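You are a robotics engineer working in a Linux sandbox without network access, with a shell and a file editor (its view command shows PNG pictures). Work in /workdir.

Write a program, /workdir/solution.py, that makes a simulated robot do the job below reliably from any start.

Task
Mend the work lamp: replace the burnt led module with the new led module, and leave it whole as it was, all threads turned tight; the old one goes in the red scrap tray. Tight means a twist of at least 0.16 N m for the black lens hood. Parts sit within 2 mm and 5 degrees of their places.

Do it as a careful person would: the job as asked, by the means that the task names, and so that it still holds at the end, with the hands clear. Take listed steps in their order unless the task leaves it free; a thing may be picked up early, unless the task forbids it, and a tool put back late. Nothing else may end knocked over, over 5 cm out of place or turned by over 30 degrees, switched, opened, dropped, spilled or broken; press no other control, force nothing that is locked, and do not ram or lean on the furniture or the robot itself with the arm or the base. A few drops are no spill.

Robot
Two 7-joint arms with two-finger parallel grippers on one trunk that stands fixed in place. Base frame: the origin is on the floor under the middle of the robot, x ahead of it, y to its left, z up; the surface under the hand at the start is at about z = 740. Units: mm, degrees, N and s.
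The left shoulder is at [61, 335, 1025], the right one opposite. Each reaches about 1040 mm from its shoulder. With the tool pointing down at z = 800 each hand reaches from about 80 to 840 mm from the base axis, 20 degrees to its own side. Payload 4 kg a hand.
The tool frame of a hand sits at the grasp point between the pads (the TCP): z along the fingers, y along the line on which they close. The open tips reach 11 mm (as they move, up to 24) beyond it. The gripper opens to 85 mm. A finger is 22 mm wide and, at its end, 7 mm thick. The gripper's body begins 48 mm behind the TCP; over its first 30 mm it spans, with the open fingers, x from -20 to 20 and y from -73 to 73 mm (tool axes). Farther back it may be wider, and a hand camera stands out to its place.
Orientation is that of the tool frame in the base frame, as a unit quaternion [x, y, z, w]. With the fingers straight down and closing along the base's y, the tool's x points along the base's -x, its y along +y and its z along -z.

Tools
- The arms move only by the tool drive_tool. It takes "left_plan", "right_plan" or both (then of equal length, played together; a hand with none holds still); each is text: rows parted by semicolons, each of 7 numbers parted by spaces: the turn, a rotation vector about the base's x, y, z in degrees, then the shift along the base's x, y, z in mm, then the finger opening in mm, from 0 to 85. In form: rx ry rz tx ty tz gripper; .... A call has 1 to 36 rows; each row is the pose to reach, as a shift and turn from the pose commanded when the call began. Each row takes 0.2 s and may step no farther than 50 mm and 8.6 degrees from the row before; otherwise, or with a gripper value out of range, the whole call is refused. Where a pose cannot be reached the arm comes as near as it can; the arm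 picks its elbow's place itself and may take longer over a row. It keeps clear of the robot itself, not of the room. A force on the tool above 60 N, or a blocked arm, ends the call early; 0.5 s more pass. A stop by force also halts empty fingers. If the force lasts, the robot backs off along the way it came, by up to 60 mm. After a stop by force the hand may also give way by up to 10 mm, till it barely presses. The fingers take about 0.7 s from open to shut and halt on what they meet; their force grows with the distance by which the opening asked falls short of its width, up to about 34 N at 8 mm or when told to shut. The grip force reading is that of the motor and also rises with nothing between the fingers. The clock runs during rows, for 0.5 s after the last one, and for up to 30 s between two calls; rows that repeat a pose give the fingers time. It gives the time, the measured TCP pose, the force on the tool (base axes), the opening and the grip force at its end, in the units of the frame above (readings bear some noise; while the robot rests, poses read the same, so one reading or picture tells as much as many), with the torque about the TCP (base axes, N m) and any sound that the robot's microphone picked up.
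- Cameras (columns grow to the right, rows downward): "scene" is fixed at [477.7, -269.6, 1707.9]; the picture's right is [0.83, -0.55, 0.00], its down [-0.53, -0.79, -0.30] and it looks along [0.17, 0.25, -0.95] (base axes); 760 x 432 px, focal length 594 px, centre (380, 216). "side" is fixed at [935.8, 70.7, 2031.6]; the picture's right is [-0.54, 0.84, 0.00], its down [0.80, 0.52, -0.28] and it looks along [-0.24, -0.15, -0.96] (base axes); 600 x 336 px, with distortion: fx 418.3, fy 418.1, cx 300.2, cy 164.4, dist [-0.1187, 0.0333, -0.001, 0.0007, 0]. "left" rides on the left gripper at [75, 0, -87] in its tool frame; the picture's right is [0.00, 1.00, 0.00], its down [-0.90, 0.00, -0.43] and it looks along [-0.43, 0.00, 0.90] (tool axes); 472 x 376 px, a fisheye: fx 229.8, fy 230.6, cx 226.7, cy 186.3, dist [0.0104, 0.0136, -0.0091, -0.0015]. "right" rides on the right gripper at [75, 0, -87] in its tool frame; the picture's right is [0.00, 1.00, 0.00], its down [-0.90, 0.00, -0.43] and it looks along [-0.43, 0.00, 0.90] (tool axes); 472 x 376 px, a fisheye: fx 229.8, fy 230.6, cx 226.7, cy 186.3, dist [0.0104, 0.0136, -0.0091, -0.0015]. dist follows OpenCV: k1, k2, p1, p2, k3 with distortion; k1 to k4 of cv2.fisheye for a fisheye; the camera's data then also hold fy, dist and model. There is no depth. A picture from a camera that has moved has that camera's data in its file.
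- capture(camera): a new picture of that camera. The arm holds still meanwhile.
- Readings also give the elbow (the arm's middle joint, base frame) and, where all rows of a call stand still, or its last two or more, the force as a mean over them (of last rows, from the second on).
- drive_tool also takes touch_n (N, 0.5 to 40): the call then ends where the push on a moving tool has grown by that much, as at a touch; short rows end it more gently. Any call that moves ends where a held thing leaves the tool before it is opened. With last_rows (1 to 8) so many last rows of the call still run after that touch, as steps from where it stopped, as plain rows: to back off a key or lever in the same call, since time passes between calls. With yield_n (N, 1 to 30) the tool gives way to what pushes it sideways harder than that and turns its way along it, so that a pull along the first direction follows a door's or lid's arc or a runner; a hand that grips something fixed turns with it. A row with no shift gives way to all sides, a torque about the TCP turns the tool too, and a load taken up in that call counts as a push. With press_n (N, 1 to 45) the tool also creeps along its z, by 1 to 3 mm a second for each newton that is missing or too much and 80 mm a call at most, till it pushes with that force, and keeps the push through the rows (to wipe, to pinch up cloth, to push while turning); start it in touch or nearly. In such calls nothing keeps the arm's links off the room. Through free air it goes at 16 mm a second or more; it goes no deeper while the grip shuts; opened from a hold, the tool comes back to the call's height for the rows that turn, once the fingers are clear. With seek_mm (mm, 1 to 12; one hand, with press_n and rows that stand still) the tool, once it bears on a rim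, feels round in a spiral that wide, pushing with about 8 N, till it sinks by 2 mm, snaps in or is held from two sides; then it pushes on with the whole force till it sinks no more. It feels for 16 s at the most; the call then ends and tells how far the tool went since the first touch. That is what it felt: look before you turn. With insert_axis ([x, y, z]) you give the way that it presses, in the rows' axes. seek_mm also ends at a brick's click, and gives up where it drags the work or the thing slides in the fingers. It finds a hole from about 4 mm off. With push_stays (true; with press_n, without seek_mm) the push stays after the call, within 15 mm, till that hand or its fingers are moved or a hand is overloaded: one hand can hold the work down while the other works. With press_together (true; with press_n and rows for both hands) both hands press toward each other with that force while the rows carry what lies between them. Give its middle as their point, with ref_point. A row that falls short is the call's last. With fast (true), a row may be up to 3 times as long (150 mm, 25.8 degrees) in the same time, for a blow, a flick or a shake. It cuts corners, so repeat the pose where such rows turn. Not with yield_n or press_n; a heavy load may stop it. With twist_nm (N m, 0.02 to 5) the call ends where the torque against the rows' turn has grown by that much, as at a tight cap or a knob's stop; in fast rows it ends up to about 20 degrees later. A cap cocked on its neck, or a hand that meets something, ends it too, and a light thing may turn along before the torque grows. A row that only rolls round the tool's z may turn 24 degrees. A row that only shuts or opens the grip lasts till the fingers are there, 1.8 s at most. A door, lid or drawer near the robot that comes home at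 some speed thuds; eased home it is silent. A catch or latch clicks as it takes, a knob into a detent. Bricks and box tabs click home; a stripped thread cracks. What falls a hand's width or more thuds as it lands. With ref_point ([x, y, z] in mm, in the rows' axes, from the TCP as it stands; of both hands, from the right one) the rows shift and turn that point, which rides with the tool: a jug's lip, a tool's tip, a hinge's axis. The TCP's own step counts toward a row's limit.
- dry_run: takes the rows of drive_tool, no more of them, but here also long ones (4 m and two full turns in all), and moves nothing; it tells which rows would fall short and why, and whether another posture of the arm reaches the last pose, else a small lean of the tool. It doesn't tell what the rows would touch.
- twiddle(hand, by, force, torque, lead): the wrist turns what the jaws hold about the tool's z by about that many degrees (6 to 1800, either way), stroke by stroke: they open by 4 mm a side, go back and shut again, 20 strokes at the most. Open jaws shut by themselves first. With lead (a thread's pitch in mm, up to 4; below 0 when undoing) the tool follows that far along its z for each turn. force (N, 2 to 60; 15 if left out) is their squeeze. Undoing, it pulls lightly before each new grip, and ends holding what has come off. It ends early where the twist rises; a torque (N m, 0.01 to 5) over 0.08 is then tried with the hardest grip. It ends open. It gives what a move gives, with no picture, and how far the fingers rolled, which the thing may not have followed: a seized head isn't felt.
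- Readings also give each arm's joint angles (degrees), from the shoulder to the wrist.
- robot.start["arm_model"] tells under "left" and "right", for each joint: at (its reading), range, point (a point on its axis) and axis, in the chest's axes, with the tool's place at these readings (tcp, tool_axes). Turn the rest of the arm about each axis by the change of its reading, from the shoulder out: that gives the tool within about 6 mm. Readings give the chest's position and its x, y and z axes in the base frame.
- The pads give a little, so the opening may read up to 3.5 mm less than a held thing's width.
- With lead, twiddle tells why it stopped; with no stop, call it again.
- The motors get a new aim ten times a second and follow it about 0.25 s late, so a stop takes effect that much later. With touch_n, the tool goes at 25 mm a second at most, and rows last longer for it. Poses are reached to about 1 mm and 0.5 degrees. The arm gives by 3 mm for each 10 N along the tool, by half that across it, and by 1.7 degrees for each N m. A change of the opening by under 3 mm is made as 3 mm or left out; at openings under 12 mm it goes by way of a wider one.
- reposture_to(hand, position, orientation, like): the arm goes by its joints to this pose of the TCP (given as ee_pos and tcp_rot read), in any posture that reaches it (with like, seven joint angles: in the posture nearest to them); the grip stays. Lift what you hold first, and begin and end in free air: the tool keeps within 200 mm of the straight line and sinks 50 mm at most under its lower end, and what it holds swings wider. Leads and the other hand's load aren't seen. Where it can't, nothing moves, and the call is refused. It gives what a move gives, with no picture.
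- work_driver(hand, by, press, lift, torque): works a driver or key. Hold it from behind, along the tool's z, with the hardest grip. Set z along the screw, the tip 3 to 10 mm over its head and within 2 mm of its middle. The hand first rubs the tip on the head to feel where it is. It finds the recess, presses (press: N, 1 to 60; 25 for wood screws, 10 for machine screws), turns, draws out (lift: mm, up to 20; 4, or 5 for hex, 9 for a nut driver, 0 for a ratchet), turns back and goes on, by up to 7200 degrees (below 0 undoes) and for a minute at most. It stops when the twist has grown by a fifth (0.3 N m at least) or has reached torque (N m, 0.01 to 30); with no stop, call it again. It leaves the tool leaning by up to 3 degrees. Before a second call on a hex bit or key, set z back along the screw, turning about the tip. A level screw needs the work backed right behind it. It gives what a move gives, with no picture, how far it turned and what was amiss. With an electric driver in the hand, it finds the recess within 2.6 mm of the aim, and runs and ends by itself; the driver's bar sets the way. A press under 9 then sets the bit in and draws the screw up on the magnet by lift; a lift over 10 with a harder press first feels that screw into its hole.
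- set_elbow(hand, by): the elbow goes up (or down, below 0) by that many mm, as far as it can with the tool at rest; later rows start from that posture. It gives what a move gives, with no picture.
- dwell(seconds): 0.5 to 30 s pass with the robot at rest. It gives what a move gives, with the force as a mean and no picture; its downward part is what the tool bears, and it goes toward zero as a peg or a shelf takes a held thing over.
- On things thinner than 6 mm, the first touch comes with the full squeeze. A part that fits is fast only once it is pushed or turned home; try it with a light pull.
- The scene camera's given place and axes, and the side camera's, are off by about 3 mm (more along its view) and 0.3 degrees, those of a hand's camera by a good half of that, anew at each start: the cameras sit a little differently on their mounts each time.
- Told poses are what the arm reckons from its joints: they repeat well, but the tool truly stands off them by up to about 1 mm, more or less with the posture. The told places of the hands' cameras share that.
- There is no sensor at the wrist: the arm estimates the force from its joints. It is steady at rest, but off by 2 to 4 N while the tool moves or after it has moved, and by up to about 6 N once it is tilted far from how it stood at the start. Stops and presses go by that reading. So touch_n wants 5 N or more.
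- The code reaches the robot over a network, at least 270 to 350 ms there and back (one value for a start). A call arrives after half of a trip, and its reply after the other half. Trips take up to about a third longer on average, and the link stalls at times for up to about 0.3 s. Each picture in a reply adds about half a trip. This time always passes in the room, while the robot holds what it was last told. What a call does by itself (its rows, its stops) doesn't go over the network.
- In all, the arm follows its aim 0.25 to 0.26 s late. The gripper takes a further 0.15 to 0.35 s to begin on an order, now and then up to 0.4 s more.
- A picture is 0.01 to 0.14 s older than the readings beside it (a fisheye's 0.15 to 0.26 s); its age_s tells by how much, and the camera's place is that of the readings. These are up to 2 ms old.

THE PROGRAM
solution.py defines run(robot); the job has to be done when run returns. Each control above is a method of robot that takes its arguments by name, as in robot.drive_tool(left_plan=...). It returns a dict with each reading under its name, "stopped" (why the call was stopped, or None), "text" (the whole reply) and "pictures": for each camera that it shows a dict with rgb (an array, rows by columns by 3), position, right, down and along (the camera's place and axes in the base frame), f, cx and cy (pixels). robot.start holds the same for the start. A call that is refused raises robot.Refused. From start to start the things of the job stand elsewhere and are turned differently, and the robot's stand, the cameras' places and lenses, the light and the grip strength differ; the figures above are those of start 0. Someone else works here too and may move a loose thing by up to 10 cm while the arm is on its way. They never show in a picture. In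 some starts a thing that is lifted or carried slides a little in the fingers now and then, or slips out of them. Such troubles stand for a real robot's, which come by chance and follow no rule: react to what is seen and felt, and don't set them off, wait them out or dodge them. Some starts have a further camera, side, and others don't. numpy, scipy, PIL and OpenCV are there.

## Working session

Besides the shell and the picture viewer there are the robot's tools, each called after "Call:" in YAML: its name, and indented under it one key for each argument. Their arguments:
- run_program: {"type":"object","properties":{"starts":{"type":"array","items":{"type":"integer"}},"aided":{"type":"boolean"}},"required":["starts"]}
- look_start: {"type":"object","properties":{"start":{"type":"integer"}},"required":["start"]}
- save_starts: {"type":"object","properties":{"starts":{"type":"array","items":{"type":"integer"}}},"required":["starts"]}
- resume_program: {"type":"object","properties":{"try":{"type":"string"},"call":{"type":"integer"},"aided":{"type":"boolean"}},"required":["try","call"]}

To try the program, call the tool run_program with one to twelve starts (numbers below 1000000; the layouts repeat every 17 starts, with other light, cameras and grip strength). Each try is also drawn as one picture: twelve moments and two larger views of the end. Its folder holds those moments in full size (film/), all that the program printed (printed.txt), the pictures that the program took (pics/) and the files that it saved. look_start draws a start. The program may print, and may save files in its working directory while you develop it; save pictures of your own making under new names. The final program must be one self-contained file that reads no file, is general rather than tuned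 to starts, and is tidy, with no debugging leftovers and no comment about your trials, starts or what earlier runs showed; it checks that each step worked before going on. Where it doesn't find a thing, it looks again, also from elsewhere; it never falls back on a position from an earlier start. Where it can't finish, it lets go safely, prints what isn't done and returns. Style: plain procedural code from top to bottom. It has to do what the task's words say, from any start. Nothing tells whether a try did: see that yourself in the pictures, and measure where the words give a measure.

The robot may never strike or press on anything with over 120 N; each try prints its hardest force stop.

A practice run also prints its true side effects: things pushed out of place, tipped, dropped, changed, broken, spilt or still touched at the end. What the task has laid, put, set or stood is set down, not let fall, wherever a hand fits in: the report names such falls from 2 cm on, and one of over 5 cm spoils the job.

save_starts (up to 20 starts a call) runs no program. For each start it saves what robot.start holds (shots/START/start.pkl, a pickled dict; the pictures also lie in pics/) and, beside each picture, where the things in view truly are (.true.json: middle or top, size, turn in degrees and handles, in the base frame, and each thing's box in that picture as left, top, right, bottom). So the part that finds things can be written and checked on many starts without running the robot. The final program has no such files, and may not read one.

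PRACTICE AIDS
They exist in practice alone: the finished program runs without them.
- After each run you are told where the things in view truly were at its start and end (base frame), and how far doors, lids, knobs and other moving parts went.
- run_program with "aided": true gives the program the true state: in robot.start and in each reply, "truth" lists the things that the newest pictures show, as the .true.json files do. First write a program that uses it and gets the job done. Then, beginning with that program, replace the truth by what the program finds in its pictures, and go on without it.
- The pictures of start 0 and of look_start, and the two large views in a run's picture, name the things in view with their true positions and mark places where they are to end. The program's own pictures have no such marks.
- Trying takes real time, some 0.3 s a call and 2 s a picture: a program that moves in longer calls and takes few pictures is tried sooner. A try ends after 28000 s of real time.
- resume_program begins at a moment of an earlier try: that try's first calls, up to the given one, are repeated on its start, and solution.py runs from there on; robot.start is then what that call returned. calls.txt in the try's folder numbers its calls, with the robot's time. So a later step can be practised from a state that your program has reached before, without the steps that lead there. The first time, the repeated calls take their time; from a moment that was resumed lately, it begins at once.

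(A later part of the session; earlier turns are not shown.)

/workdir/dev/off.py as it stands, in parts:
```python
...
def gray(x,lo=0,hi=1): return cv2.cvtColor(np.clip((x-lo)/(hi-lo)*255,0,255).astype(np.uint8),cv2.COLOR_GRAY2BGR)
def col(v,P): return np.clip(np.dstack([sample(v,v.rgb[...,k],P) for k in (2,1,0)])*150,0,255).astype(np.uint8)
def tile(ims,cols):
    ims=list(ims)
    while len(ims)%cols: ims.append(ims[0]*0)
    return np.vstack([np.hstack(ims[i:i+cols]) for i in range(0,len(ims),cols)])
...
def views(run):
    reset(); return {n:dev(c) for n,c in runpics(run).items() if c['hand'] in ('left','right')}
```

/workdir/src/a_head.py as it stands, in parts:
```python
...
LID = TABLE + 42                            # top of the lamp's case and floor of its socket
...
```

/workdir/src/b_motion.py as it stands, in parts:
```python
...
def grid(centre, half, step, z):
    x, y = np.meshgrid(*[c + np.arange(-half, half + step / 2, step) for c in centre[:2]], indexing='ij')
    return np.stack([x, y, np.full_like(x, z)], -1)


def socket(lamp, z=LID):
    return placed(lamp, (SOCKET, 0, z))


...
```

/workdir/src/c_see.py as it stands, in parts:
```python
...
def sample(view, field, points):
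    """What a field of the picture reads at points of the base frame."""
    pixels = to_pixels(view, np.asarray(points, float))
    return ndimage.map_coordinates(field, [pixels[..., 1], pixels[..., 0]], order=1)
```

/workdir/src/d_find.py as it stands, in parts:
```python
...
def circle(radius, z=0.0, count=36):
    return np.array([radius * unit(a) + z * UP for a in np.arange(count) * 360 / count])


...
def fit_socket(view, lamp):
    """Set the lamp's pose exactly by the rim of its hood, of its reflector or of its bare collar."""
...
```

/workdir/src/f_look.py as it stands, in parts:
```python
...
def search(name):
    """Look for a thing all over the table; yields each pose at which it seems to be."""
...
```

```bash
cd /workdir; cat dev/log.py dev/inj.py dev/res.py dev/r1.py; cat dev/mk3.sh dev/br.sh dev/lg.sh dev/tr.sh dev/ed1.py dev/off.py dev/t8.py; ls; ls runs | tail -20
```

```text
# ================= dev logging
import functools, traceback, time as _time
np.set_printoptions(precision=1, suppress=True, linewidth=200)
_LOG = open('log.txt', 'w'); _JO = open('joints.txt', 'w'); _T = {}; _D = [0]; _N = [0]
_NAMES = {'lamp': 'yellow lamp body', 'tray': 'red scrap tray', 'hood': 'black lens hood', 'reflector': 'reflector', 'new module': 'new led module', 'old module': 'burnt led module', 'lens': 'lens'}
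def _log(*a): print('%6.1f #%d' % (S.reply['clock'], _N[0]), '  '*_D[0], *a, file=_LOG, flush=True)
def _truth(r):
    for t in r.get('truth', []) or []:
        if 'centre' in t: _T[t['name']] = t
def _tr(name):
    t = _T.get(_NAMES[name]); return None if t is None else (t['centre'], t['yaw'], t['tilt'])
_R = {}
def _rel():
    for h in ('left', 'right'):
        n = getattr(S, 'load', {}).get(h)
        if not n: _R.pop(h, None); continue
        t = _T.get(_NAMES[n])
        if t is None or _NAMES[n] not in [x['name'] for x in S.reply.get('truth', [])]: continue
        v = np.append(tool(h).inv().apply(np.array(t['centre'])-tcp(h)), [wrap(t['yaw']-S.angles[h][0]), t['tilt']])
        if h not in _R or np.abs(v-_R[h])[:3].max() > 1.6 or (abs(S.angles[h][1:]).max() < 1 and max(abs(wrap(v[3]-_R[h][3], 0, 90)), abs(v[4]-_R[h][4])) > 2.5):
            _log('SLID' if h in _R and (n != 'old module' and h == 'right' or np.abs(v-_R[h])[:3].max() > 2.5) else 'held', h, n, v, 'at', tcp(h).round()); _R[h] = v
class _Robot:
    def __init__(self, r): self._r = r; self.start = r.start; self.Refused = r.Refused; _truth(r.start)
    def __getattr__(self, k):
        f = getattr(self._r, k)
        def g(**kw):
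            r = f(**kw); _N[0] += 1; _truth(r)
            if k != 'capture':
                S.reply = r; _rel()
                _h = kw.get('hand') or ('left' if 'left_plan' in kw else 'right'); print(_N[0], _h, np.round(tcp(_h)), np.round(S.angles.get(_h, 0)), np.round(r[_h+'_joint angles']), np.round(r[_h+'_elbow']), 'w', width(_h), file=_JO, flush=True)
                h = kw.get('hand') or ('left' if 'left_plan' in kw else 'right')
                ex = [l for l in r['text'].split('\n') if any(w in l for w in ('went', 'heard', 'rolled', 'stopped'))]
                if ex or 'press_n' in kw or k != 'drive_tool':
                    S.reply = r
                    _log('*', k, {a: b for a, b in kw.items() if 'plan' not in a}, h, np.array(r[h+'_ee_pos']), 'F', r[h+'_force'], 'w', r[h+'_gripper_width'], [e[:150].replace('the commanded pose', '').replace('the force on the tool changed by as much as was asked', 'TOUCH') for e in ex])
            return r
        return g
def _wrap(name, show=None):
    f = globals()[name]
    @functools.wraps(f)
    def g(*a, **k):
        short = [x if isinstance(x, (str, int, float)) else np.array(x) if isinstance(x, (np.ndarray, tuple)) else '.' for x in a]
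        if not show: _log(name, *short); _D[0] += 1
        try:
            r = f(*a, **k)
        except Trouble as e:
            if not hasattr(e, 'seen'): e.seen = 1; _log('!! TROUBLE', e)
            raise
        finally:
            if not show: _D[0] -= 1
        if show: _log(name, *short, '->', show(r, *a))
        return r
    globals()[name] = g
for _n in 'survey take_off_hood take_off_reflector pull_old_module scrap_old_module plug_in_new_module put_back_reflector put_back_hood put_back_lamp hold_lamp shift_lamp park fetch take_new_module lay_module_ready measure_pins get_clear recover set_down push_pins_in lift_off_lamp take_module lay_module_flat insert_module let_go turn_over stand_up put_back_lens lift_out set_in'.split():
    if _n in globals(): _wrap(_n)
_wrap('examine', lambda r, h, n: (S.place[n], 'true', _tr(n)))
_wrap('examine_socket', lambda r, h: (socket(S.place['lamp'], 0), 'true', socket((*_tr('lamp')[0][:2], _tr('lamp')[1]), 0)))
_wrap('confirm', lambda r, h, n, *a: ('true', _tr(n)))
_wrap('calibrate', lambda r, h, n: S.mount_error[h])
_wrap('grasp', lambda r, h, n, *a: (tcp(h), width(h), S.reply[h+'_grip_force']))
_wrap('fit_pins', lambda r, s, p: (len(s), r, 'true', wrap(_tr('new module')[1]-s[-1][1][2], 0, 90), _tr('new module')[2]))
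_wrap('uppermost', lambda r, *a: r)
_wrap('meeting_place', lambda r, *a: r)
_wrap('find_holes', lambda r, v, l: (r, socket(l)))
_drive = drive
def drive(hand, p, angles=None, step=40.0, **o):
    r = _drive(hand, p, angles, step, **o)
    miss = np.linalg.norm(tcp(hand)-p); skew = np.degrees((tool(hand)*S.aim[hand][1].inv()).magnitude())
    if not r and not o and (miss > 5 or skew > 3): _log('SHORT', hand, np.array(p), np.array(S.angles[hand]), 'miss %.0f skew %.0f' % (miss, skew), S.reply[hand+'_joint angles'])
    return r
_run = run
def run(robot):
    _run(_Robot(robot))
    _log('END', {n: _tr(n) for n in _NAMES}, 'cpu', _time.process_time())
_wrap('examine_lying', lambda r, h: (r is not None, S.place['new module']))
_wrap('land', lambda r, p: (r - p).round(2).tolist())
_wrap('holds_scrap', lambda r, *a: r)
_wrap('find_loose_module', lambda r, *a: (r, _tr('old module'), _tr('new module')))
_wrap('examine_part', lambda r, h, n: (r, S.place[n], 'true', _tr(n)))
_wrap('feel_lens', lambda r: r)
_search = search
def search(name):
    for p in _search(name):
        _log('search', name, p, 'true', _tr(name)); yield p

# ================= dev: make things slip, to practise recovery
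_I = SimpleNamespace(armed=None, done=set(), rng=None, step=None)
_P = {'lamp': 0.2, 'hood': 0.7, 'reflector': 0.7, 'lens': 0.2, 'old module': 0.4, 'new module': 0.2}
_carry, _drive2, _persist = carry, drive, persist
def persist(step):
    _I.step = step.__name__; return _persist(step)
def carry(hand, name, lean=(0, 0)):
    _carry(hand, name, lean)
    if _I.rng is None: _I.rng = np.random.default_rng(int(abs(np.sum(S.robot.start['pictures']['scene']['position']))*1000) + _SEED)
    key = (_I.step, name, hand)
    _I.armed = None
    if key not in _I.done:
        _I.done.add(key)
        if _I.rng.random() < _P[name]: _I.armed = (hand, tcp(hand), _I.rng.uniform(10, 70) if name not in LENGTH else _I.rng.uniform(40, 85) if tcp(hand)[2] > 800 else _I.rng.uniform(80, 190))
def drive(hand, p, angles=None, step=40.0, **o):
    if _I.armed and _I.armed[0] == hand and S.load[hand]:
        _, p0, d = _I.armed; a = S.aim[hand][0]
        if np.linalg.norm(p - p0) > d:
            s = next(s for s in np.linspace(0, 1, 200) if np.linalg.norm(a + (p - a)*s - p0) >= d)
            a1 = S.angles[hand] if angles is None else np.append(angles, [0., 0.])[:3]
            _I.armed = None
            _drive2(hand, a + (p - a)*s, S.angles[hand] + (a1 - S.angles[hand])*s, step)
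            was, name = S.opening[hand], S.load[hand]
            S.opening[hand] = width(hand) + 5; stand(hand, 3); S.opening[hand] = was; stand(hand, 3)
            _log('SLIP made', hand, name, 'after %.0f' % d, tcp(hand).round(), 'now', _tr(name), 'lens', _tr('lens'))
            check_load(hand)
    return _drive2(hand, p, angles, step, **o)
_SEED = 0

def _init(robot, left=None, right=None):
    robot = _Robot(robot)
    S.robot, S.reply = robot, robot.start
    S.aim, S.angles, S.table_colour, S.place, S.lean = {}, {}, {}, {}, {}
    S.opening = {h: (85.0 if width(h) > 84 else 0.0) for h in SHOULDER}; S.load = {'left': None, 'right': None}
    S.mount_error, S.calibrated = {'left': np.zeros(3), 'right': np.zeros(3)}, set()
    S.bare, S.holding, S.home, S.astray = np.zeros(AREA.shape[:2], bool), False, [], {}
    S.snapped = False; S.parked = {}; S.leverage = 600.0
    for h in SHOULDER:
        y, t, s = (tool(h)*DOWN.inv()).as_euler('ZYX', degrees=True); S.angles[h] = np.array([wrap(y, 160), -t, s]); take_bearings(h)
def F(h='right'): return np.array(S.reply[h+'_force'])
def tr(*names):
    S.robot.capture(camera='left'); return [(n, _tr(n)) for n in names]
def _resurvey(*loose):
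    """map the table as it was before the loose parts came to lie on it"""
    for h in SHOULDER: grip(h, 85)
    views = []
    for hand in ('right', 'left'):
        rest(hand); views.append(look(hand))
    for hand in ('left', 'right'):
        rest(OTHER[hand]); travel(hand, LOOKOUTS[hand][0], (90,), within=4); views.append(look(hand))
    for view in views: chart(view)
    S.robot.capture(camera='scene')
    for n in ('lamp', 'tray') + loose:
        c, y, t = _tr(n); S.place[n] = at(c, y); S.bare |= covered(n, 20 if n in ('lamp', 'tray') else 8)

def run(robot):
    _init(robot)
    _resurvey('hood', 'reflector', 'lens', 'new module')
    calibrate('right', 'lamp')
    S.parked['hood'] = S.place['hood']
    del S.place['lens'], S.place['reflector']
    S.astray['reflector'] = np.array([552., -179, 0])
    for step in (take_off_reflector, scrap_old_module, plug_in_new_module, put_back_reflector, put_back_hood, put_back_lamp):
        persist(step)
    _log('END', {n: _tr(n) for n in _NAMES})
#!/bin/bash
cd /workdir; cat src/[a-g]_*.py "$@" > solution.py; python -m pyflakes solution.py 2>/dev/null; python -c "import solution"; wc -l solution.py
#!/bin/bash
# brief log
for r in "$@"; do for d in /workdir/runs/$r*; do echo "== $(basename $d)"; /workdir/dev/lg.sh $(basename $d) | grep -e '!!' -e SLI[DP] -e SHORT -e fit_pins -e 'touch_n.: [23][0-9]' -e seek -e 'torque' -e recover -e search -e 'left the tool' -e thud -e END | sed -e "s/'heard: /'/; s/{'hand.*} right//; s/the twist at the wrist rose to the torque asked for/TORQUE/; s/it sank and bears again, or is held from two sides/sank/" | cut -c1-${W:-150}; done; done
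#!/bin/bash
# lg.sh run [from-pattern] : compact log
sed -e 's/array(//g; s/np.float64//g; s/  */ /g; s/the right tool went since the first touch/went/; s/; now lies on the row.*//; s/; is now the measured one//; s/stopped in row [0-9]* (\(left\|right\) hand)://; s/\* drive_tool //; s/\.0\([],)]\)/\1/g' /workdir/runs/$1/log.txt | awk -v p="${2:-.}" '$0~p{f=1} f' | cut -c1-230
#!/bin/bash
# troubles with some context
/workdir/dev/lg.sh $1 | grep -e '!!' -e 'SLIP' -e search -e examine_part -e find_loose -e recover -e "${2:-zzzz}" | cut -c1-${W:-175}
import re
def sub(f, a, b):
    s = open(f).read(); assert s.count(a) == 1, (f, a, s.count(a)); open(f, 'w').write(s.replace(a, b))
def fn(f, name, new):
    s = open(f).read()
    m = re.search(r'^def %s\(.*?(?=^\S(?!.*\):$)|^def |\Z)' % name, s, re.S | re.M)
    i = s.index('def %s(' % name); j = re.compile(r'\n\n+(?=[^\s])').search(s, i)
    j = j.start() + 1 if j else len(s)
    open(f, 'w').write(s[:i] + new.strip('\n') + '\n' + s[j:] if new.strip() else s[:i] + s[j:].lstrip('\n'))
C, D, E_, F, G, B, A = ['/workdir/src/%s.py' % n for n in 'c_see d_find e_plan f_look g_job b_motion a_head'.split()]
import sys, numpy as np, cv2, glob
sys.path.insert(0,'/workdir/dev')
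from data import *
for f in sorted(glob.glob('/workdir/src/[a-f]_*.py')): exec(compile(open(f).read(),f,'exec'))
np.set_printoptions(precision=2,suppress=True,linewidth=200)
CA=np.array([[0,1,0],[-0.903,0,-0.430],[-0.430,0,0.903]])
def reset():
    S.bare=np.ones(AREA.shape[:2],bool)
    S.table_colour={}; S.mount_error={'left':np.zeros(3),'right':np.zeros(3)}; S.reply={}
def dev(c):
    h=c.get('hand') or 'right'
    R=Rotation.from_matrix(np.array([c['right'],c['down'],c['along']]).T@CA)
    S.reply[h+'_tcp_rot']=R.as_quat(); S.reply[h+'_ee_pos']=c['position']-R.apply([75,0,-87.4])
    S.reply[h+'_gripper_width']=c.get('w',85)
    return develop(h,c)
def gray(x,lo=0,hi=1): return cv2.cvtColor(np.clip((x-lo)/(hi-lo)*255,0,255).astype(np.uint8),cv2.COLOR_GRAY2BGR)
def col(v,P): return np.clip(np.dstack([sample(v,v.rgb[...,k],P) for k in (2,1,0)])*150,0,255).astype(np.uint8)
def tile(ims,cols):
    ims=list(ims)
    while len(ims)%cols: ims.append(ims[0]*0)
    return np.vstack([np.hstack(ims[i:i+cols]) for i in range(0,len(ims),cols)])
def runpics(run):
    """call number -> picture"""
    d=glob.glob(f'/workdir/runs/{run}*')[0]
    files=[f for f in sorted(glob.glob(d+'/pics/*.png'),key=lambda f:int(f.split('/')[-1].split('_')[0])) if '/000_' not in f]
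    calls=[int(l.split()[0]) for l in open(d+'/calls.txt') if 'capture' in l]
    calls=calls[len(calls)-len(files):]
    out={}; W={}
    import os
    if os.path.exists(d+'/joints.txt'): W=[(int(l.split()[0]),l.split()[1],float(l.split()[-1])) for l in open(d+'/joints.txt')]
    for n,f in zip(calls,files):
        c=load(f); c['hand']=f[:-4].split('_')[-1]; c['file']=f; out[n]=c; c['w']=([85]+[w for k,h,w in W if k<n and h==c['hand']])[-1]
    return out
def views(run):
    reset(); return {n:dev(c) for n,c in runpics(run).items() if c['hand'] in ('left','right')}
from off import *
import json,pickle
from t5 import shots
def prep(run, known):
    V=views(run); S.bare=np.zeros(AREA.shape[:2],bool)
    for k in list(V)[:4]: chart(V[k])
    S.place={n:np.array(p,float) for n,p in known.items()}
    for n in S.place: S.bare|=covered(n,20 if n in ('lamp','tray') else 8)
    return V
K8={'lamp':(568,-126,-107),'tray':(718,100,-117),'hood':(466,-336,0),'reflector':(557,-242,0),'lens':(491,-264,0),'new module':(670,-136,0)}
K12={'lamp':(504,1,-91),'tray':(624,236,-115),'hood':(376,-174,0)}
for run,K in (('045_start8',K8),('047_start8',K8),('048_start12',K12)):
    sh=shots(run); V=prep(run,K)
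    for n in K:
        if n in LENGTH:
            print(run,n,'survey',[None if p is None else (p-K[n])[:2].round().tolist() for k in list(V)[:6] for p in [spot_part(V[k],n)]])
    for v,(n,name,z,(c,y,t)) in sh:
        S.place[name]=at(c,0)
        p=spot_part(v,name)
        r=fit_part(v,name,p) if p is not None and z<900 else None
        print(run,name,z,'tilt',t,'yaw',y,'spot',None if p is None else (p-c)[:2],'' if r is None else ((r[0]-at(c,0)),round(r[1],2),r[2]))
D=pickle.load(open('/tmp/parts.pkl','rb')); last=None
for run,n,kind,name,c,pic,tc in D:
    if run!=last:
        P=runpics(run); reset(); S.bare=np.zeros(AREA.shape[:2],bool)
        for k in list(P)[:4]:
            if P[k]['hand'] in SHOULDER: chart(dev(P[k]))
        last=run
    S.place={name:at(c,0)}; S.bare|=covered(name,5)
    v=dev(pic); p=spot_part(v,name); r=fit_part(v,name,p) if p is not None and kind=='examine' else None
    e=None if p is None else apart(p,c)
    if e is None or e>4.5 or (r and (r[2]!='upright' or r[1]<0.6 or apart(r[0],c)>3)): print(run,n,kind,name,c[4],e,r and (r[0]-at(c,0),r[1:]))
dev
joints.txt
log.txt
pics
runs
shots
solution.py
src
start0
041_start32
042_start31
043_start31
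044_start1
044_start12
044_start2
044_start31
044_start32
044_start5
045_start8
046_start8
047_start8
048_start12
049_start8
050_start12
050_start14
050_start16
050_start3
050_start32
050_start9
```

```bash
cd /workdir; cp -r src dev/src_ctx6; for s in 3 14 32; do echo == $s; dev/tr.sh 050_start$s 'uppermost' | head -50; done
```

```text
== 3
 67.6 #38 uppermost . [ 554. -85.6 -112.2] -> hood
 198.2 #55 uppermost . [ 555.9 -86.2 -112.2] -> reflector
 230.1 #73 uppermost . [ 556.3 -85.3 -112.2] -> old module
 273.7 #94 SLIP made left old module after 57 [525. -66. 875.] now ([508, -94, 750], 146, 90) lens ([401, -32, 776], -112, 0)
 273.7 #94 !! TROUBLE the old module slipped out of the left hand
 280.3 #97 recover old module
 284.6 #100 find_loose_module . [ 555.4 -86.1 -112.1] -> (None, ([508, -94, 750], 146, 90), ([421, -361, 750], 148, 90))
 289.5 #104 uppermost . [ 555.4 -85.7 -112.1] -> nothing
 347.1 #133 !! TROUBLE there is no room to take the old module
 382.8 #150 !! TROUBLE there is no room to take the old module
 420.0 #167 !! TROUBLE there is no room to take the old module
 456.7 #184 !! TROUBLE there is no room to take the old module
 493.9 #201 !! TROUBLE there is no room to take the old module
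 530.6 #218 !! TROUBLE there is no room to take the old module
== 14
 109.2 #61 uppermost . [ 624. -145.2 -81.4] -> hood
 236.8 #77 SLIP made right hood after 79 [ 574. -217. 875.] now ([575, -216, 758], -49, 0) lens ([629, -178, 819], -81, 0)
 236.8 #77 !! TROUBLE the hood slipped out of the right hand
 253.7 #83 recover hood
 262.6 #90 uppermost . [ 624.1 -145.4 -81.2] -> reflector
 266.7 #94 examine_part right hood -> ('upright', [ 574.5, -217.5, 0. ]), 'true', ([575, -216, 758], -49, 0))
 273.5 #100 !! TROUBLE the hood is no longer where it was
 279.7 #102 recover hood
 284.5 #105 examine_part right hood -> ('upright', [ 574.1, -217. , 0. ]), 'true', ([575, -216, 758], -49, 0))
 313.1 #122 examine_part right hood -> ('upright', [ 496.5, -272.8, 0. ]), 'true', ([497, -272, 758], -49, 0))
 349.1 #145 uppermost . [ 624.1 -145.2 -80.8] -> reflector
 371.8 #158 SLIP made right reflector after 73 [ 604. -219. 876.] now ([583, -246, 762], -40, 90) lens ([547, -304, 752], 17, 167)
 371.8 #158 !! TROUBLE the reflector slipped out of the right hand
 383.1 #163 recover reflector
 392.7 #170 uppermost . [ 623.2 -145.7 -81.1] -> old module
 400.7 #178 examine_part right reflector -> ('on its side', [ 582.3, -247.7, 50.1]), 'true', ([583, -246, 762], -40, 90))
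 436.5 #196 examine_part right reflector -> ('upside down', [ 483.6, -422. , 0. ]), 'true', ([484, -421, 755], 44, 180))
 462.9 #207 !! TROUBLE the reflector slipped out of the right hand
 474.2 #211 recover reflector
 483.8 #218 uppermost . [ 623. -145.6 -81.2] -> old module
 494.1 #226 examine_part right reflector -> ('upside down', [534.2, 95.7, 0. ]), 'true', ([549, -16, 910], 126, 180))
 547.0 #248 SLIP made left reflector after 57 [514. 108. 938.] now ([520, -3, 755], 142, 180) lens ([547, -304, 752], 17, 167)
 547.0 #248 !! TROUBLE the reflector slipped out of the left hand
 561.9 #254 recover reflector
 570.9 #261 uppermost . [ 622.9 -145.4 -81.2] -> old module
 580.2 #269 examine_part right reflector -> ('upside down', [520., -4., 0.]), 'true', ([520, -3, 755], 142, 180))
 664.8 #301 examine_part right reflector -> ('upright', [ 458.7, -165.1, 0. ]), 'true', ([460, -164, 755], -176, 0))
 664.8 #301 recover lens
 675.3 #306 examine_part right lens -> ('upside down', [ 545.6, -304.1, 0. ]), 'true', ([547, -304, 752], 17, 167))
 758.0 #337 examine_part right lens -> ('upright', [459.4, -58.4, 0. ]), 'true', ([460, -57, 752], -59, 0))
 799.3 #361 uppermost . [ 622.1 -145.6 -80.9] -> old module
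 939.1 #435 !! TROUBLE the new module does not show clearly
1025.6 #493 !! TROUBLE the new module does not show clearly
1131.0 #558 !! TROUBLE the new module does not show clearly
1215.4 #615 !! TROUBLE the new module does not show clearly
1295.7 #670 !! TROUBLE the new module does not show clearly
1374.3 #725 !! TROUBLE there is no room to take the new module
1452.5 #780 !! TROUBLE the new module does not show clearly
== 32
 111.3 #66 uppermost . [ 521.3 -80.1 -102.1] -> hood
 234.2 #78 SLIP made right hood after 46 [ 505. -126. 875.] now ([504, -127, 865], -24, 1) lens ([515, -112, 819], -101, 0)
 234.2 #78 !! TROUBLE the hood slipped out of the right hand
 253.0 #85 recover hood
 263.6 #92 uppermost . [ 523.1 -78.4 -101.4] -> reflector
 271.6 #100 examine_part right hood -> ('upside down', [ 480.1, -174.5, 0. ]), 'true', ([504, -127, 865], -24, 1))
 336.3 #125 SLIP made left hood after 77 [670. 43. 942.] now ([670, 23, 942], 0, 90) lens ([516, -112, 818], -101, 0)
 336.3 #125 !! TROUBLE the hood slipped out of the left hand
 350.3 #131 recover hood
 359.4 #138 uppermost . [ 522.8 -78.6 -101.1] -> reflector
 374.7 #147 examine_part left hood -> ('upside down', [676.7, 102.9, 0. ]), 'true', ([670, 23, 942], 0, 90))
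 417.5 #166 examine_part right hood -> ('upside down', [ 401.1, -247.1, 0. ]), 'true', ([401, -248, 758], -45, 180))
 507.6 #202 examine_part right hood -> ('upright', [ 400.5, -247.4, 0. ]), 'true', ([400, -248, 758], -11, 0))
 548.2 #227 uppermost . [ 523.8 -78.4 -101.3] -> reflector
 565.8 #237 !! TROUBLE the reflector slipped out of the right hand
 576.7 #242 recover reflector
 587.1 #249 uppermost . [ 524.9 -78.3 -100.8] -> reflector
 622.9 #271 uppermost . [ 526.7 -78.1 -100.8] -> reflector
 636.9 #278 !! TROUBLE the reflector slipped out of the right hand
 647.6 #283 recover reflector
 656.7 #290 uppermost . [ 527.1 -78.7 -100.6] -> reflector
 693.5 #313 uppermost . [ 528.9 -78.2 -100.3] -> reflector
 723.3 #330 uppermost . [ 527. -78.7 -100.3] -> old module
 911.7 #425 uppermost . [ 524.9 -79.9 -100.5] -> nothing
 996.6 #472 uppermost . [ 523.9 -79.2 -100.5] -> loose module
 996.6 #472 !! TROUBLE the new module is not in its socket
1002.3 #474 recover new module
1007.0 #477 find_loose_module . [ 525. -81.3 -100.8] -> ([ 519.8, -111.8, 86.7]), ([571, 155, 754], -74, 90), ([519, -112, 792], 79, 2))
1012.8 #481 uppermost . [ 524.3 -80.1 -100.8] -> loose module
1198.6 #579 uppermost . [ 523. -85.2 -100.7] -> nothing
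1298.5 #637 uppermost . [ 521.1 -85.5 -100.7] -> new module
1319.6 #650 uppermost . [ 521.5 -85.7 -100.7] -> new module
1356.2 #672 uppermost . [ 520.7 -85.2 -100.4] -> new module
1360.9 #676 examine_part right reflector -> ('upright', [ 388.5, -116.3, 0. ]), 'true', ([388, -117, 755], -100, 0))
1379.4 #686 SLIP made right reflector after 84 [ 388. -116. 860.] now ([368, -154, 762], -24, 90) lens ([354, -196, 752], 11, 167)
1379.4 #686 !! TROUBLE the reflector slipped out of the right hand
1391.4 #691 recover reflector
1400.2 #698 uppermost . [ 521.1 -84.4 -100.7] -> loose module
1408.8 #706 examine_part right reflector -> ('on its side', [ 368.3, -153.1, 65.3]), 'true', ([368, -154, 762], -24, 90))
1415.7 #712 !! TROUBLE the reflector is no longer where it was
1423.5 #715 recover lens
1428.3 #718 examine_part right lens -> ('upside down', [ 354.4, -195.2, 0. ]), 'true', ([354, -196, 752], 11, 167))
1434.9 #722 !! TROUBLE the lens is no longer where it was
1440.0 #724 recover lens
1448.5 #731 examine_part right lens -> ('upside down', [ 354.6, -195.2, 0. ]), 'true', ([354, -196, 752], 11, 167))
1454.4 #735 !! TROUBLE the lens is no longer where it was
1459.5 #737 recover lens
1467.8 #744 examine_part right lens -> ('upside down', [ 354.5, -195.2, 0. ]), 'true', ([354, -196, 752], 11, 167))
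1554.9 #778 examine_part right lens -> ('upright', [362.5, -42.8, 0. ]), 'true', ([362, -43, 752], -100, 0))
1554.9 #778 recover reflector
```

```bash
cd /workdir; dev/tr.sh 050_start32 'uppermost' | tail -n +51; cat dev/data.py | head -40; cat dev/t5.py | head -40
```

```text
1566.4 #783 examine_part right reflector -> ('on its side', [ 368.2, -152.9, 62.6]), 'true', ([368, -154, 762], -24, 90))
1598.4 #799 examine_part right reflector -> ('upside down', [ 605.1, -265. , 0. ]), 'true', ([604, -265, 755], 72, 180))
1681.6 #831 examine_part right reflector -> ('upright', [ 376.8, -139.3, 0. ]), 'true', ([376, -140, 755], -134, 0))
1723.7 #857 uppermost . [ 519.8 -82.3 -100.8] -> loose module
1723.7 #857 !! TROUBLE the socket shows: loose module; expected: new module
1771.9 #883 uppermost . [ 519.9 -81.7 -101. ] -> loose module
1771.9 #883 !! TROUBLE the socket shows: loose module; expected: new module
1820.2 #909 uppermost . [ 520.6 -79.8 -100.6] -> loose module
1820.2 #909 !! TROUBLE the socket shows: loose module; expected: new module
import glob, json, re, numpy as np, cv2
from cam import load
def truth(s):
    T={}
    for f in glob.glob(f'/workdir/shots/{s}/pics/*.true.json'):
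        for t in json.load(open(f))['things']: T[t['name']]=t
    return T
def pics(s):
    d=glob.glob(f'/workdir/runs/02[01]_start{s}')[0]
    out=[]
    for f in sorted(glob.glob(d+'/pics/*.png')):
        if '/000_' in f: continue
        c=load(f); c['hand']=f[:-4].split('_')[-1]; c['file']=f; out.append(c)
    return out
STARTS=[s for s in range(17) if s!=12]
from off import *
import json,re
def shots(run):
    V=views(run); idx=json.load(open(f'../runs/{run}/idx.json'))
    base=int(open(f'../runs/{run}/calls.txt').read().split('\n')[-2].split()[0])
    keys=list(V)[-len(idx):] if run!='x' else None
    return [(V[k],i) for k,i in zip(keys,idx)]
if __name__=='__main__':
  rows=[]
  R=np.arange(0,34,2.)
  print(R)
  for run in ('045_start8','047_start8','048_start12'):
    for v,(n,name,z,(c,y,t)) in shots(run):
        if z>900: continue
        h={'hood':37,'reflector':30,'lens':17 if t>90 else 8}[name]
        P=grid(c,45,0.5,TABLE+h)
        rows+= [col(v,P), gray(sample(v,v.silver,P)), gray(sample(v,-v.warmth,P),-0.05,0.2), gray(sample(v,v.light,P),0.2,1.4), gray(sample(v,v.black,P)), gray(sample(v,v.table,P))]
        if abs(t-90)>40:
            print(name,t)
            for f in ('light','black' if name=='hood' else 'silver'):
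                print('  ',f,np.array([np.median(sample(v,getattr(v,f),at(c,TABLE+h)+circle(r))) for r in R]))
  cv2.imwrite('/tmp/a.png',cv2.resize(tile(rows,12),None,fx=0.7,fy=0.7))
```

```bash
cd /workdir/dev; cat > t9.py <<'E'
from off import *
V=views('050_start32')
ks=[k for k in V if any(abs(k-n)<=0 for n in (472,637,650,672,698,857,883,909))]
print(ks)
L={472:(523.9,-79.2,-100.5),637:(521.1,-85.5,-100.7),650:(521.5,-85.7,-100.7),672:(520.7,-85.2,-100.4),698:(521.1,-84.4,-100.7),857:(519.8,-82.3,-100.8),883:(519.9,-81.7,-101),909:(520.6,-79.8,-100.6)}
ims=[]
for k in ks:
    v=V[k]; lamp=fit_socket(v,np.array(L[k])); P=grid(socket(lamp),35,0.25,LID)
    ims.append(col(v,P)); print(k,lamp,v.position, [round(sample(v,v.blue,socket(lamp)+circle(r)).mean(),2) for r in (9,11,12,13.5,15,17,18,20)])
for k in ks:
    v=V[k]; lamp=fit_socket(v,np.array(L[k])); P=grid(socket(lamp),35,0.25,LID)
    ims.append(gray(sample(v,v.blue,P)))
cv2.imwrite('/tmp/a.png',cv2.resize(tile(ims,8),None,fx=0.7,fy=0.7))
E
python t9.py
```

```text
[472, 637, 650, 672, 698, 857, 883, 909]
472 [ 524.68  -80.2  -100.5 ] [ 517.2 -113.   942.3] [np.float32(0.24), np.float32(0.49), np.float32(0.58), np.float32(0.74), np.float32(0.98), np.float32(1.0), np.float32(1.0), np.float32(0.95)]
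637 [ 521.94  -86.56 -100.7 ] [ 515.3 -117.7  942.8] [np.float32(0.07), np.float32(0.49), np.float32(0.63), np.float32(0.95), np.float32(1.0), np.float32(1.0), np.float32(1.0), np.float32(0.97)]
650 [ 522.28  -86.67 -100.7 ] [ 514.3 -118.2  942. ] [np.float32(0.12), np.float32(0.49), np.float32(0.63), np.float32(0.9), np.float32(1.0), np.float32(1.0), np.float32(1.0), np.float32(0.97)]
672 [ 521.51  -86.17 -100.4 ] [ 515.8 -118.2  941.1] [np.float32(0.12), np.float32(0.49), np.float32(0.62), np.float32(0.93), np.float32(1.0), np.float32(1.0), np.float32(1.0), np.float32(0.95)]
698 [ 521.88  -85.37 -100.7 ] [ 515.4 -118.   941.7] [np.float32(0.15), np.float32(0.49), np.float32(0.61), np.float32(0.89), np.float32(1.0), np.float32(1.0), np.float32(1.0), np.float32(0.94)]
857 [ 520.64  -83.27 -100.8 ] [ 514.2 -118.2  942.1] [np.float32(0.19), np.float32(0.5), np.float32(0.61), np.float32(0.86), np.float32(1.0), np.float32(1.0), np.float32(1.0), np.float32(0.93)]
883 [ 520.71  -82.76 -101.  ] [ 513.8 -116.5  941.9] [np.float32(0.16), np.float32(0.49), np.float32(0.61), np.float32(0.89), np.float32(1.0), np.float32(1.0), np.float32(1.0), np.float32(0.95)]
909 [ 521.44  -80.77 -100.6 ] [ 515.  -115.5  942.1] [np.float32(0.19), np.float32(0.52), np.float32(0.63), np.float32(0.87), np.float32(1.0), np.float32(1.0), np.float32(1.0), np.float32(0.96)]
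```

View /tmp/a.png

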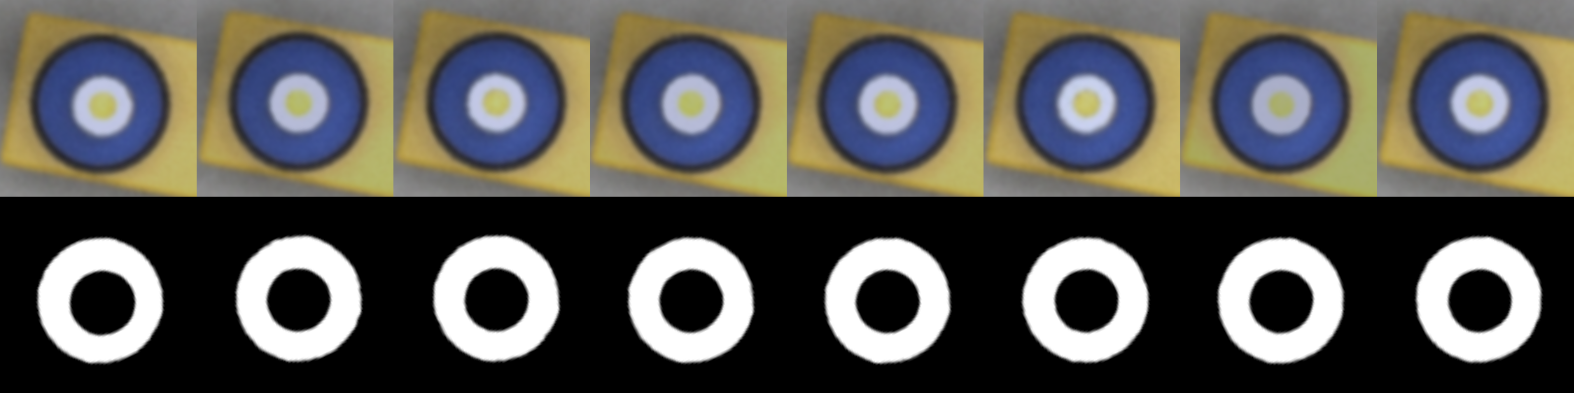

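```bash
cd /workdir/dev; cat > t9.py <<'E'
from off import *
import re
def go(run):
    V=views(run); out=[]
    for l in open(glob.glob(f'../runs/{run}*')[0]+'/log.txt'):
        m=re.search(r'#(\d+)\s+uppermost \. \[(.*?)\] -> (.*)',l)
        if m and int(m[1]) in V: out.append((int(m[1]),np.array(m[2].split(),float),m[3]))
    for k,lamp,what in out:
        if what in('hood','reflector'): continue
        v=V[k]
        # centre from blue disc
        P=grid(socket(lamp),30,0.25,LID); b=ndimage.binary_fill_holes(sample(v,v.blue,P)>0.5); c=P[b].mean(0)
        f=fit_socket(v,lamp)
        print(run,k,what,'fit-blue',(socket(f)-c)[:2],'r',round(np.sqrt(b.sum()/16/np.pi),1),np.array([sample(v,v.rgb[...,0],c+circle(r)).mean() for r in np.arange(21,30,1.)]))
for r in ('050_start32','044_start1','044_start2','044_start5','050_start14'): go(r)
E
python t9.py
```

```text
050_start32 330 old module fit-blue [-1.69 -1.14] r 22.4 [0.37 0.34 0.3  0.43 0.7  0.98 1.08 1.08 1.07]
050_start32 425 nothing fit-blue [-1.36 -1.33] r 22.3 [0.38 0.36 0.33 0.43 0.7  0.98 1.09 1.09 1.08]
050_start32 472 loose module fit-blue [-1.98 -0.65] r 22.3 [0.37 0.34 0.31 0.43 0.71 0.98 1.08 1.09 1.07]
050_start32 481 loose module fit-blue [-1.64 -1.24] r 22.3 [0.37 0.34 0.3  0.42 0.7  0.97 1.08 1.08 1.07]
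050_start32 579 nothing fit-blue [-1.42 -1.24] r 22.3 [0.39 0.36 0.33 0.44 0.7  0.98 1.09 1.09 1.08]
050_start32 637 new module fit-blue [-1.34 -1.34] r 22.3 [0.38 0.34 0.31 0.43 0.7  0.97 1.07 1.07 1.05]
050_start32 650 new module fit-blue [-1.22 -1.61] r 22.4 [0.37 0.34 0.31 0.42 0.7  0.97 1.08 1.08 1.06]
050_start32 672 new module fit-blue [-1.84 -0.92] r 22.3 [0.38 0.35 0.32 0.44 0.71 0.98 1.08 1.08 1.06]
050_start32 698 loose module fit-blue [-1.97 -0.83] r 22.3 [0.37 0.34 0.32 0.44 0.71 0.98 1.08 1.07 1.06]
050_start32 857 loose module fit-blue [-1.75 -1.31] r 22.3 [0.38 0.34 0.32 0.45 0.72 0.99 1.09 1.09 1.08]
050_start32 883 loose module fit-blue [-1.96 -0.79] r 22.3 [0.39 0.35 0.32 0.44 0.71 0.98 1.06 1.05 1.03]
050_start32 909 loose module fit-blue [-1.57 -1.27] r 22.3 [0.38 0.35 0.32 0.44 0.71 0.99 1.09 1.1  1.08]
044_start1 79 old module fit-blue [-0.83 -0.63] r 22.9 [0.32 0.31 0.27 0.3  0.49 0.78 0.98 1.02 1.02]
044_start1 161 nothing fit-blue [-0.27 -0.78] r 22.8 [0.32 0.33 0.3  0.31 0.48 0.77 0.97 1.01 1.  ]
044_start1 198 new module fit-blue [-0.65 -0.63] r 22.8 [0.31 0.31 0.26 0.3  0.48 0.77 0.95 0.99 1.  ]
044_start1 226 new module fit-blue [-0.75 -0.76] r 22.8 [0.31 0.31 0.27 0.3  0.48 0.76 0.95 1.   1.01]
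044_start2 109 old module fit-blue [-0.04 -0.2 ] r 22.7 [0.4  0.4  0.32 0.32 0.5  0.86 1.15 1.18 1.16]
044_start2 207 nothing fit-blue [-0.1  -0.26] r 22.6 [0.4  0.41 0.34 0.34 0.5  0.85 1.14 1.17 1.15]
044_start2 246 new module fit-blue [-0.1  -0.15] r 22.7 [0.4  0.41 0.32 0.32 0.49 0.83 1.12 1.17 1.15]
044_start2 277 new module fit-blue [ 0.   -0.23] r 22.9 [0.41 0.4  0.32 0.32 0.49 0.84 1.14 1.18 1.16]
044_start5 109 old module fit-blue [-0.19 -0.01] r 23.0 [0.34 0.35 0.29 0.24 0.36 0.62 0.97 1.07 1.07]
044_start5 185 nothing fit-blue [-0.18 -0.09] r 22.9 [0.35 0.37 0.32 0.28 0.39 0.67 1.01 1.09 1.08]
044_start5 230 new module fit-blue [-0.16 -0.05] r 23.0 [0.34 0.35 0.29 0.25 0.37 0.61 0.98 1.08 1.08]
044_start5 262 new module fit-blue [-0.19 -0.09] r 22.9 [0.34 0.36 0.29 0.26 0.38 0.65 0.99 1.07 1.06]
050_start14 170 old module fit-blue [-0.09 -0.08] r 23.1 [0.34 0.36 0.31 0.24 0.34 0.54 0.93 1.07 1.06]
050_start14 218 old module fit-blue [-0.07 -0.02] r 23.1 [0.34 0.36 0.3  0.24 0.35 0.55 0.93 1.06 1.06]
050_start14 261 old module fit-blue [-0.06 -0.05] r 23.2 [0.34 0.36 0.31 0.23 0.34 0.55 0.93 1.07 1.06]
050_start14 361 old module fit-blue [-0.14 -0.03] r 23.2 [0.36 0.37 0.32 0.24 0.34 0.54 0.95 1.1  1.09]
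```

```bash
cd /workdir/dev; cat > t10.py <<'E'
from off import *
import re
ims=[]
for run,ks in (('050_start32',(712,722,735)),('050_start14',(100,)),('050_start9',None)):
    V=views(run)
    if ks is None:
        ks=[int(re.search(r'#(\d+)',l)[1]) for l in open(f'../runs/{run}/log.txt') if 'no longer' in l][:2]
    for k in ks:
        v=V[k]; print(run,k,v.position)
        ims.append(v.picture['rgb'][...,::-1].copy())
        ims.append(np.uint8(np.dstack([v.part['hood'],v.part['reflector'],v.part['lens']])*255))
cv2.imwrite('/tmp/a.png',cv2.resize(tile(ims,4),None,fx=0.8,fy=0.8))
E
python t10.py; cd ..; dev/tr.sh 050_start9 | head -20
```

```text
050_start32 712 [398.6 -84.2 907.7]
050_start32 722 [ 355.1 -269.8  902.5]
050_start32 735 [ 355.7 -270.2  902.6]
050_start14 100 [ 637.5 -177.3  917.4]
050_start9 122 [551.8  12.5 907.5]
050_start9 132 [552.4  13.  908.6]
 232.1 #70 SLIP made right reflector after 74 [572. -47. 874.] now ([565, -61, 762], 11, 90) lens ([584, -189, 752], -61, 0)
 232.1 #70 !! TROUBLE the reflector slipped out of the right hand
 241.9 #75 recover reflector
 258.6 #90 examine_part right reflector -> ('on its side', [565.4, -61.3, 100. ]), 'true', ([565, -61, 762], 11, 90))
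 261.8 #93 !! TROUBLE there is no room to take the reflector
 267.4 #95 recover lens
 272.3 #98 examine_part right lens -> ('upright', [ 583.7, -188.4, 0. ]), 'true', ([584, -189, 752], -61, 0))
 297.2 #113 examine_part right lens -> ('upright', [ 531.7, -306.6, 0. ]), 'true', ([532, -307, 752], -62, 0))
 297.2 #113 recover reflector
 307.3 #118 examine_part right reflector -> ('on its side', [565.6, -61.5, 99.9]), 'true', ([565, -61, 762], 11, 90))
 313.1 #122 !! TROUBLE the reflector is no longer where it was
 321.7 #125 recover reflector
 327.0 #128 examine_part right reflector -> ('on its side', [565.6, -61.5, 100.3]), 'true', ([565, -61, 762], 11, 90))
 332.7 #132 !! TROUBLE the reflector is no longer where it was
 341.5 #135 recover reflector
 346.6 #138 examine_part right reflector -> ('on its side', [565.8, -61.4, 100.4]), 'true', ([565, -61, 762], 11, 90))
 352.2 #142 !! TROUBLE the reflector is no longer where it was
 360.8 #145 recover reflector
 365.9 #148 examine_part right reflector -> ('on its side', [565.5, -61.3, 99.8]), 'true', ([565, -61, 762], 11, 90))
 371.5 #152 !! TROUBLE the reflector is no longer where it was
```

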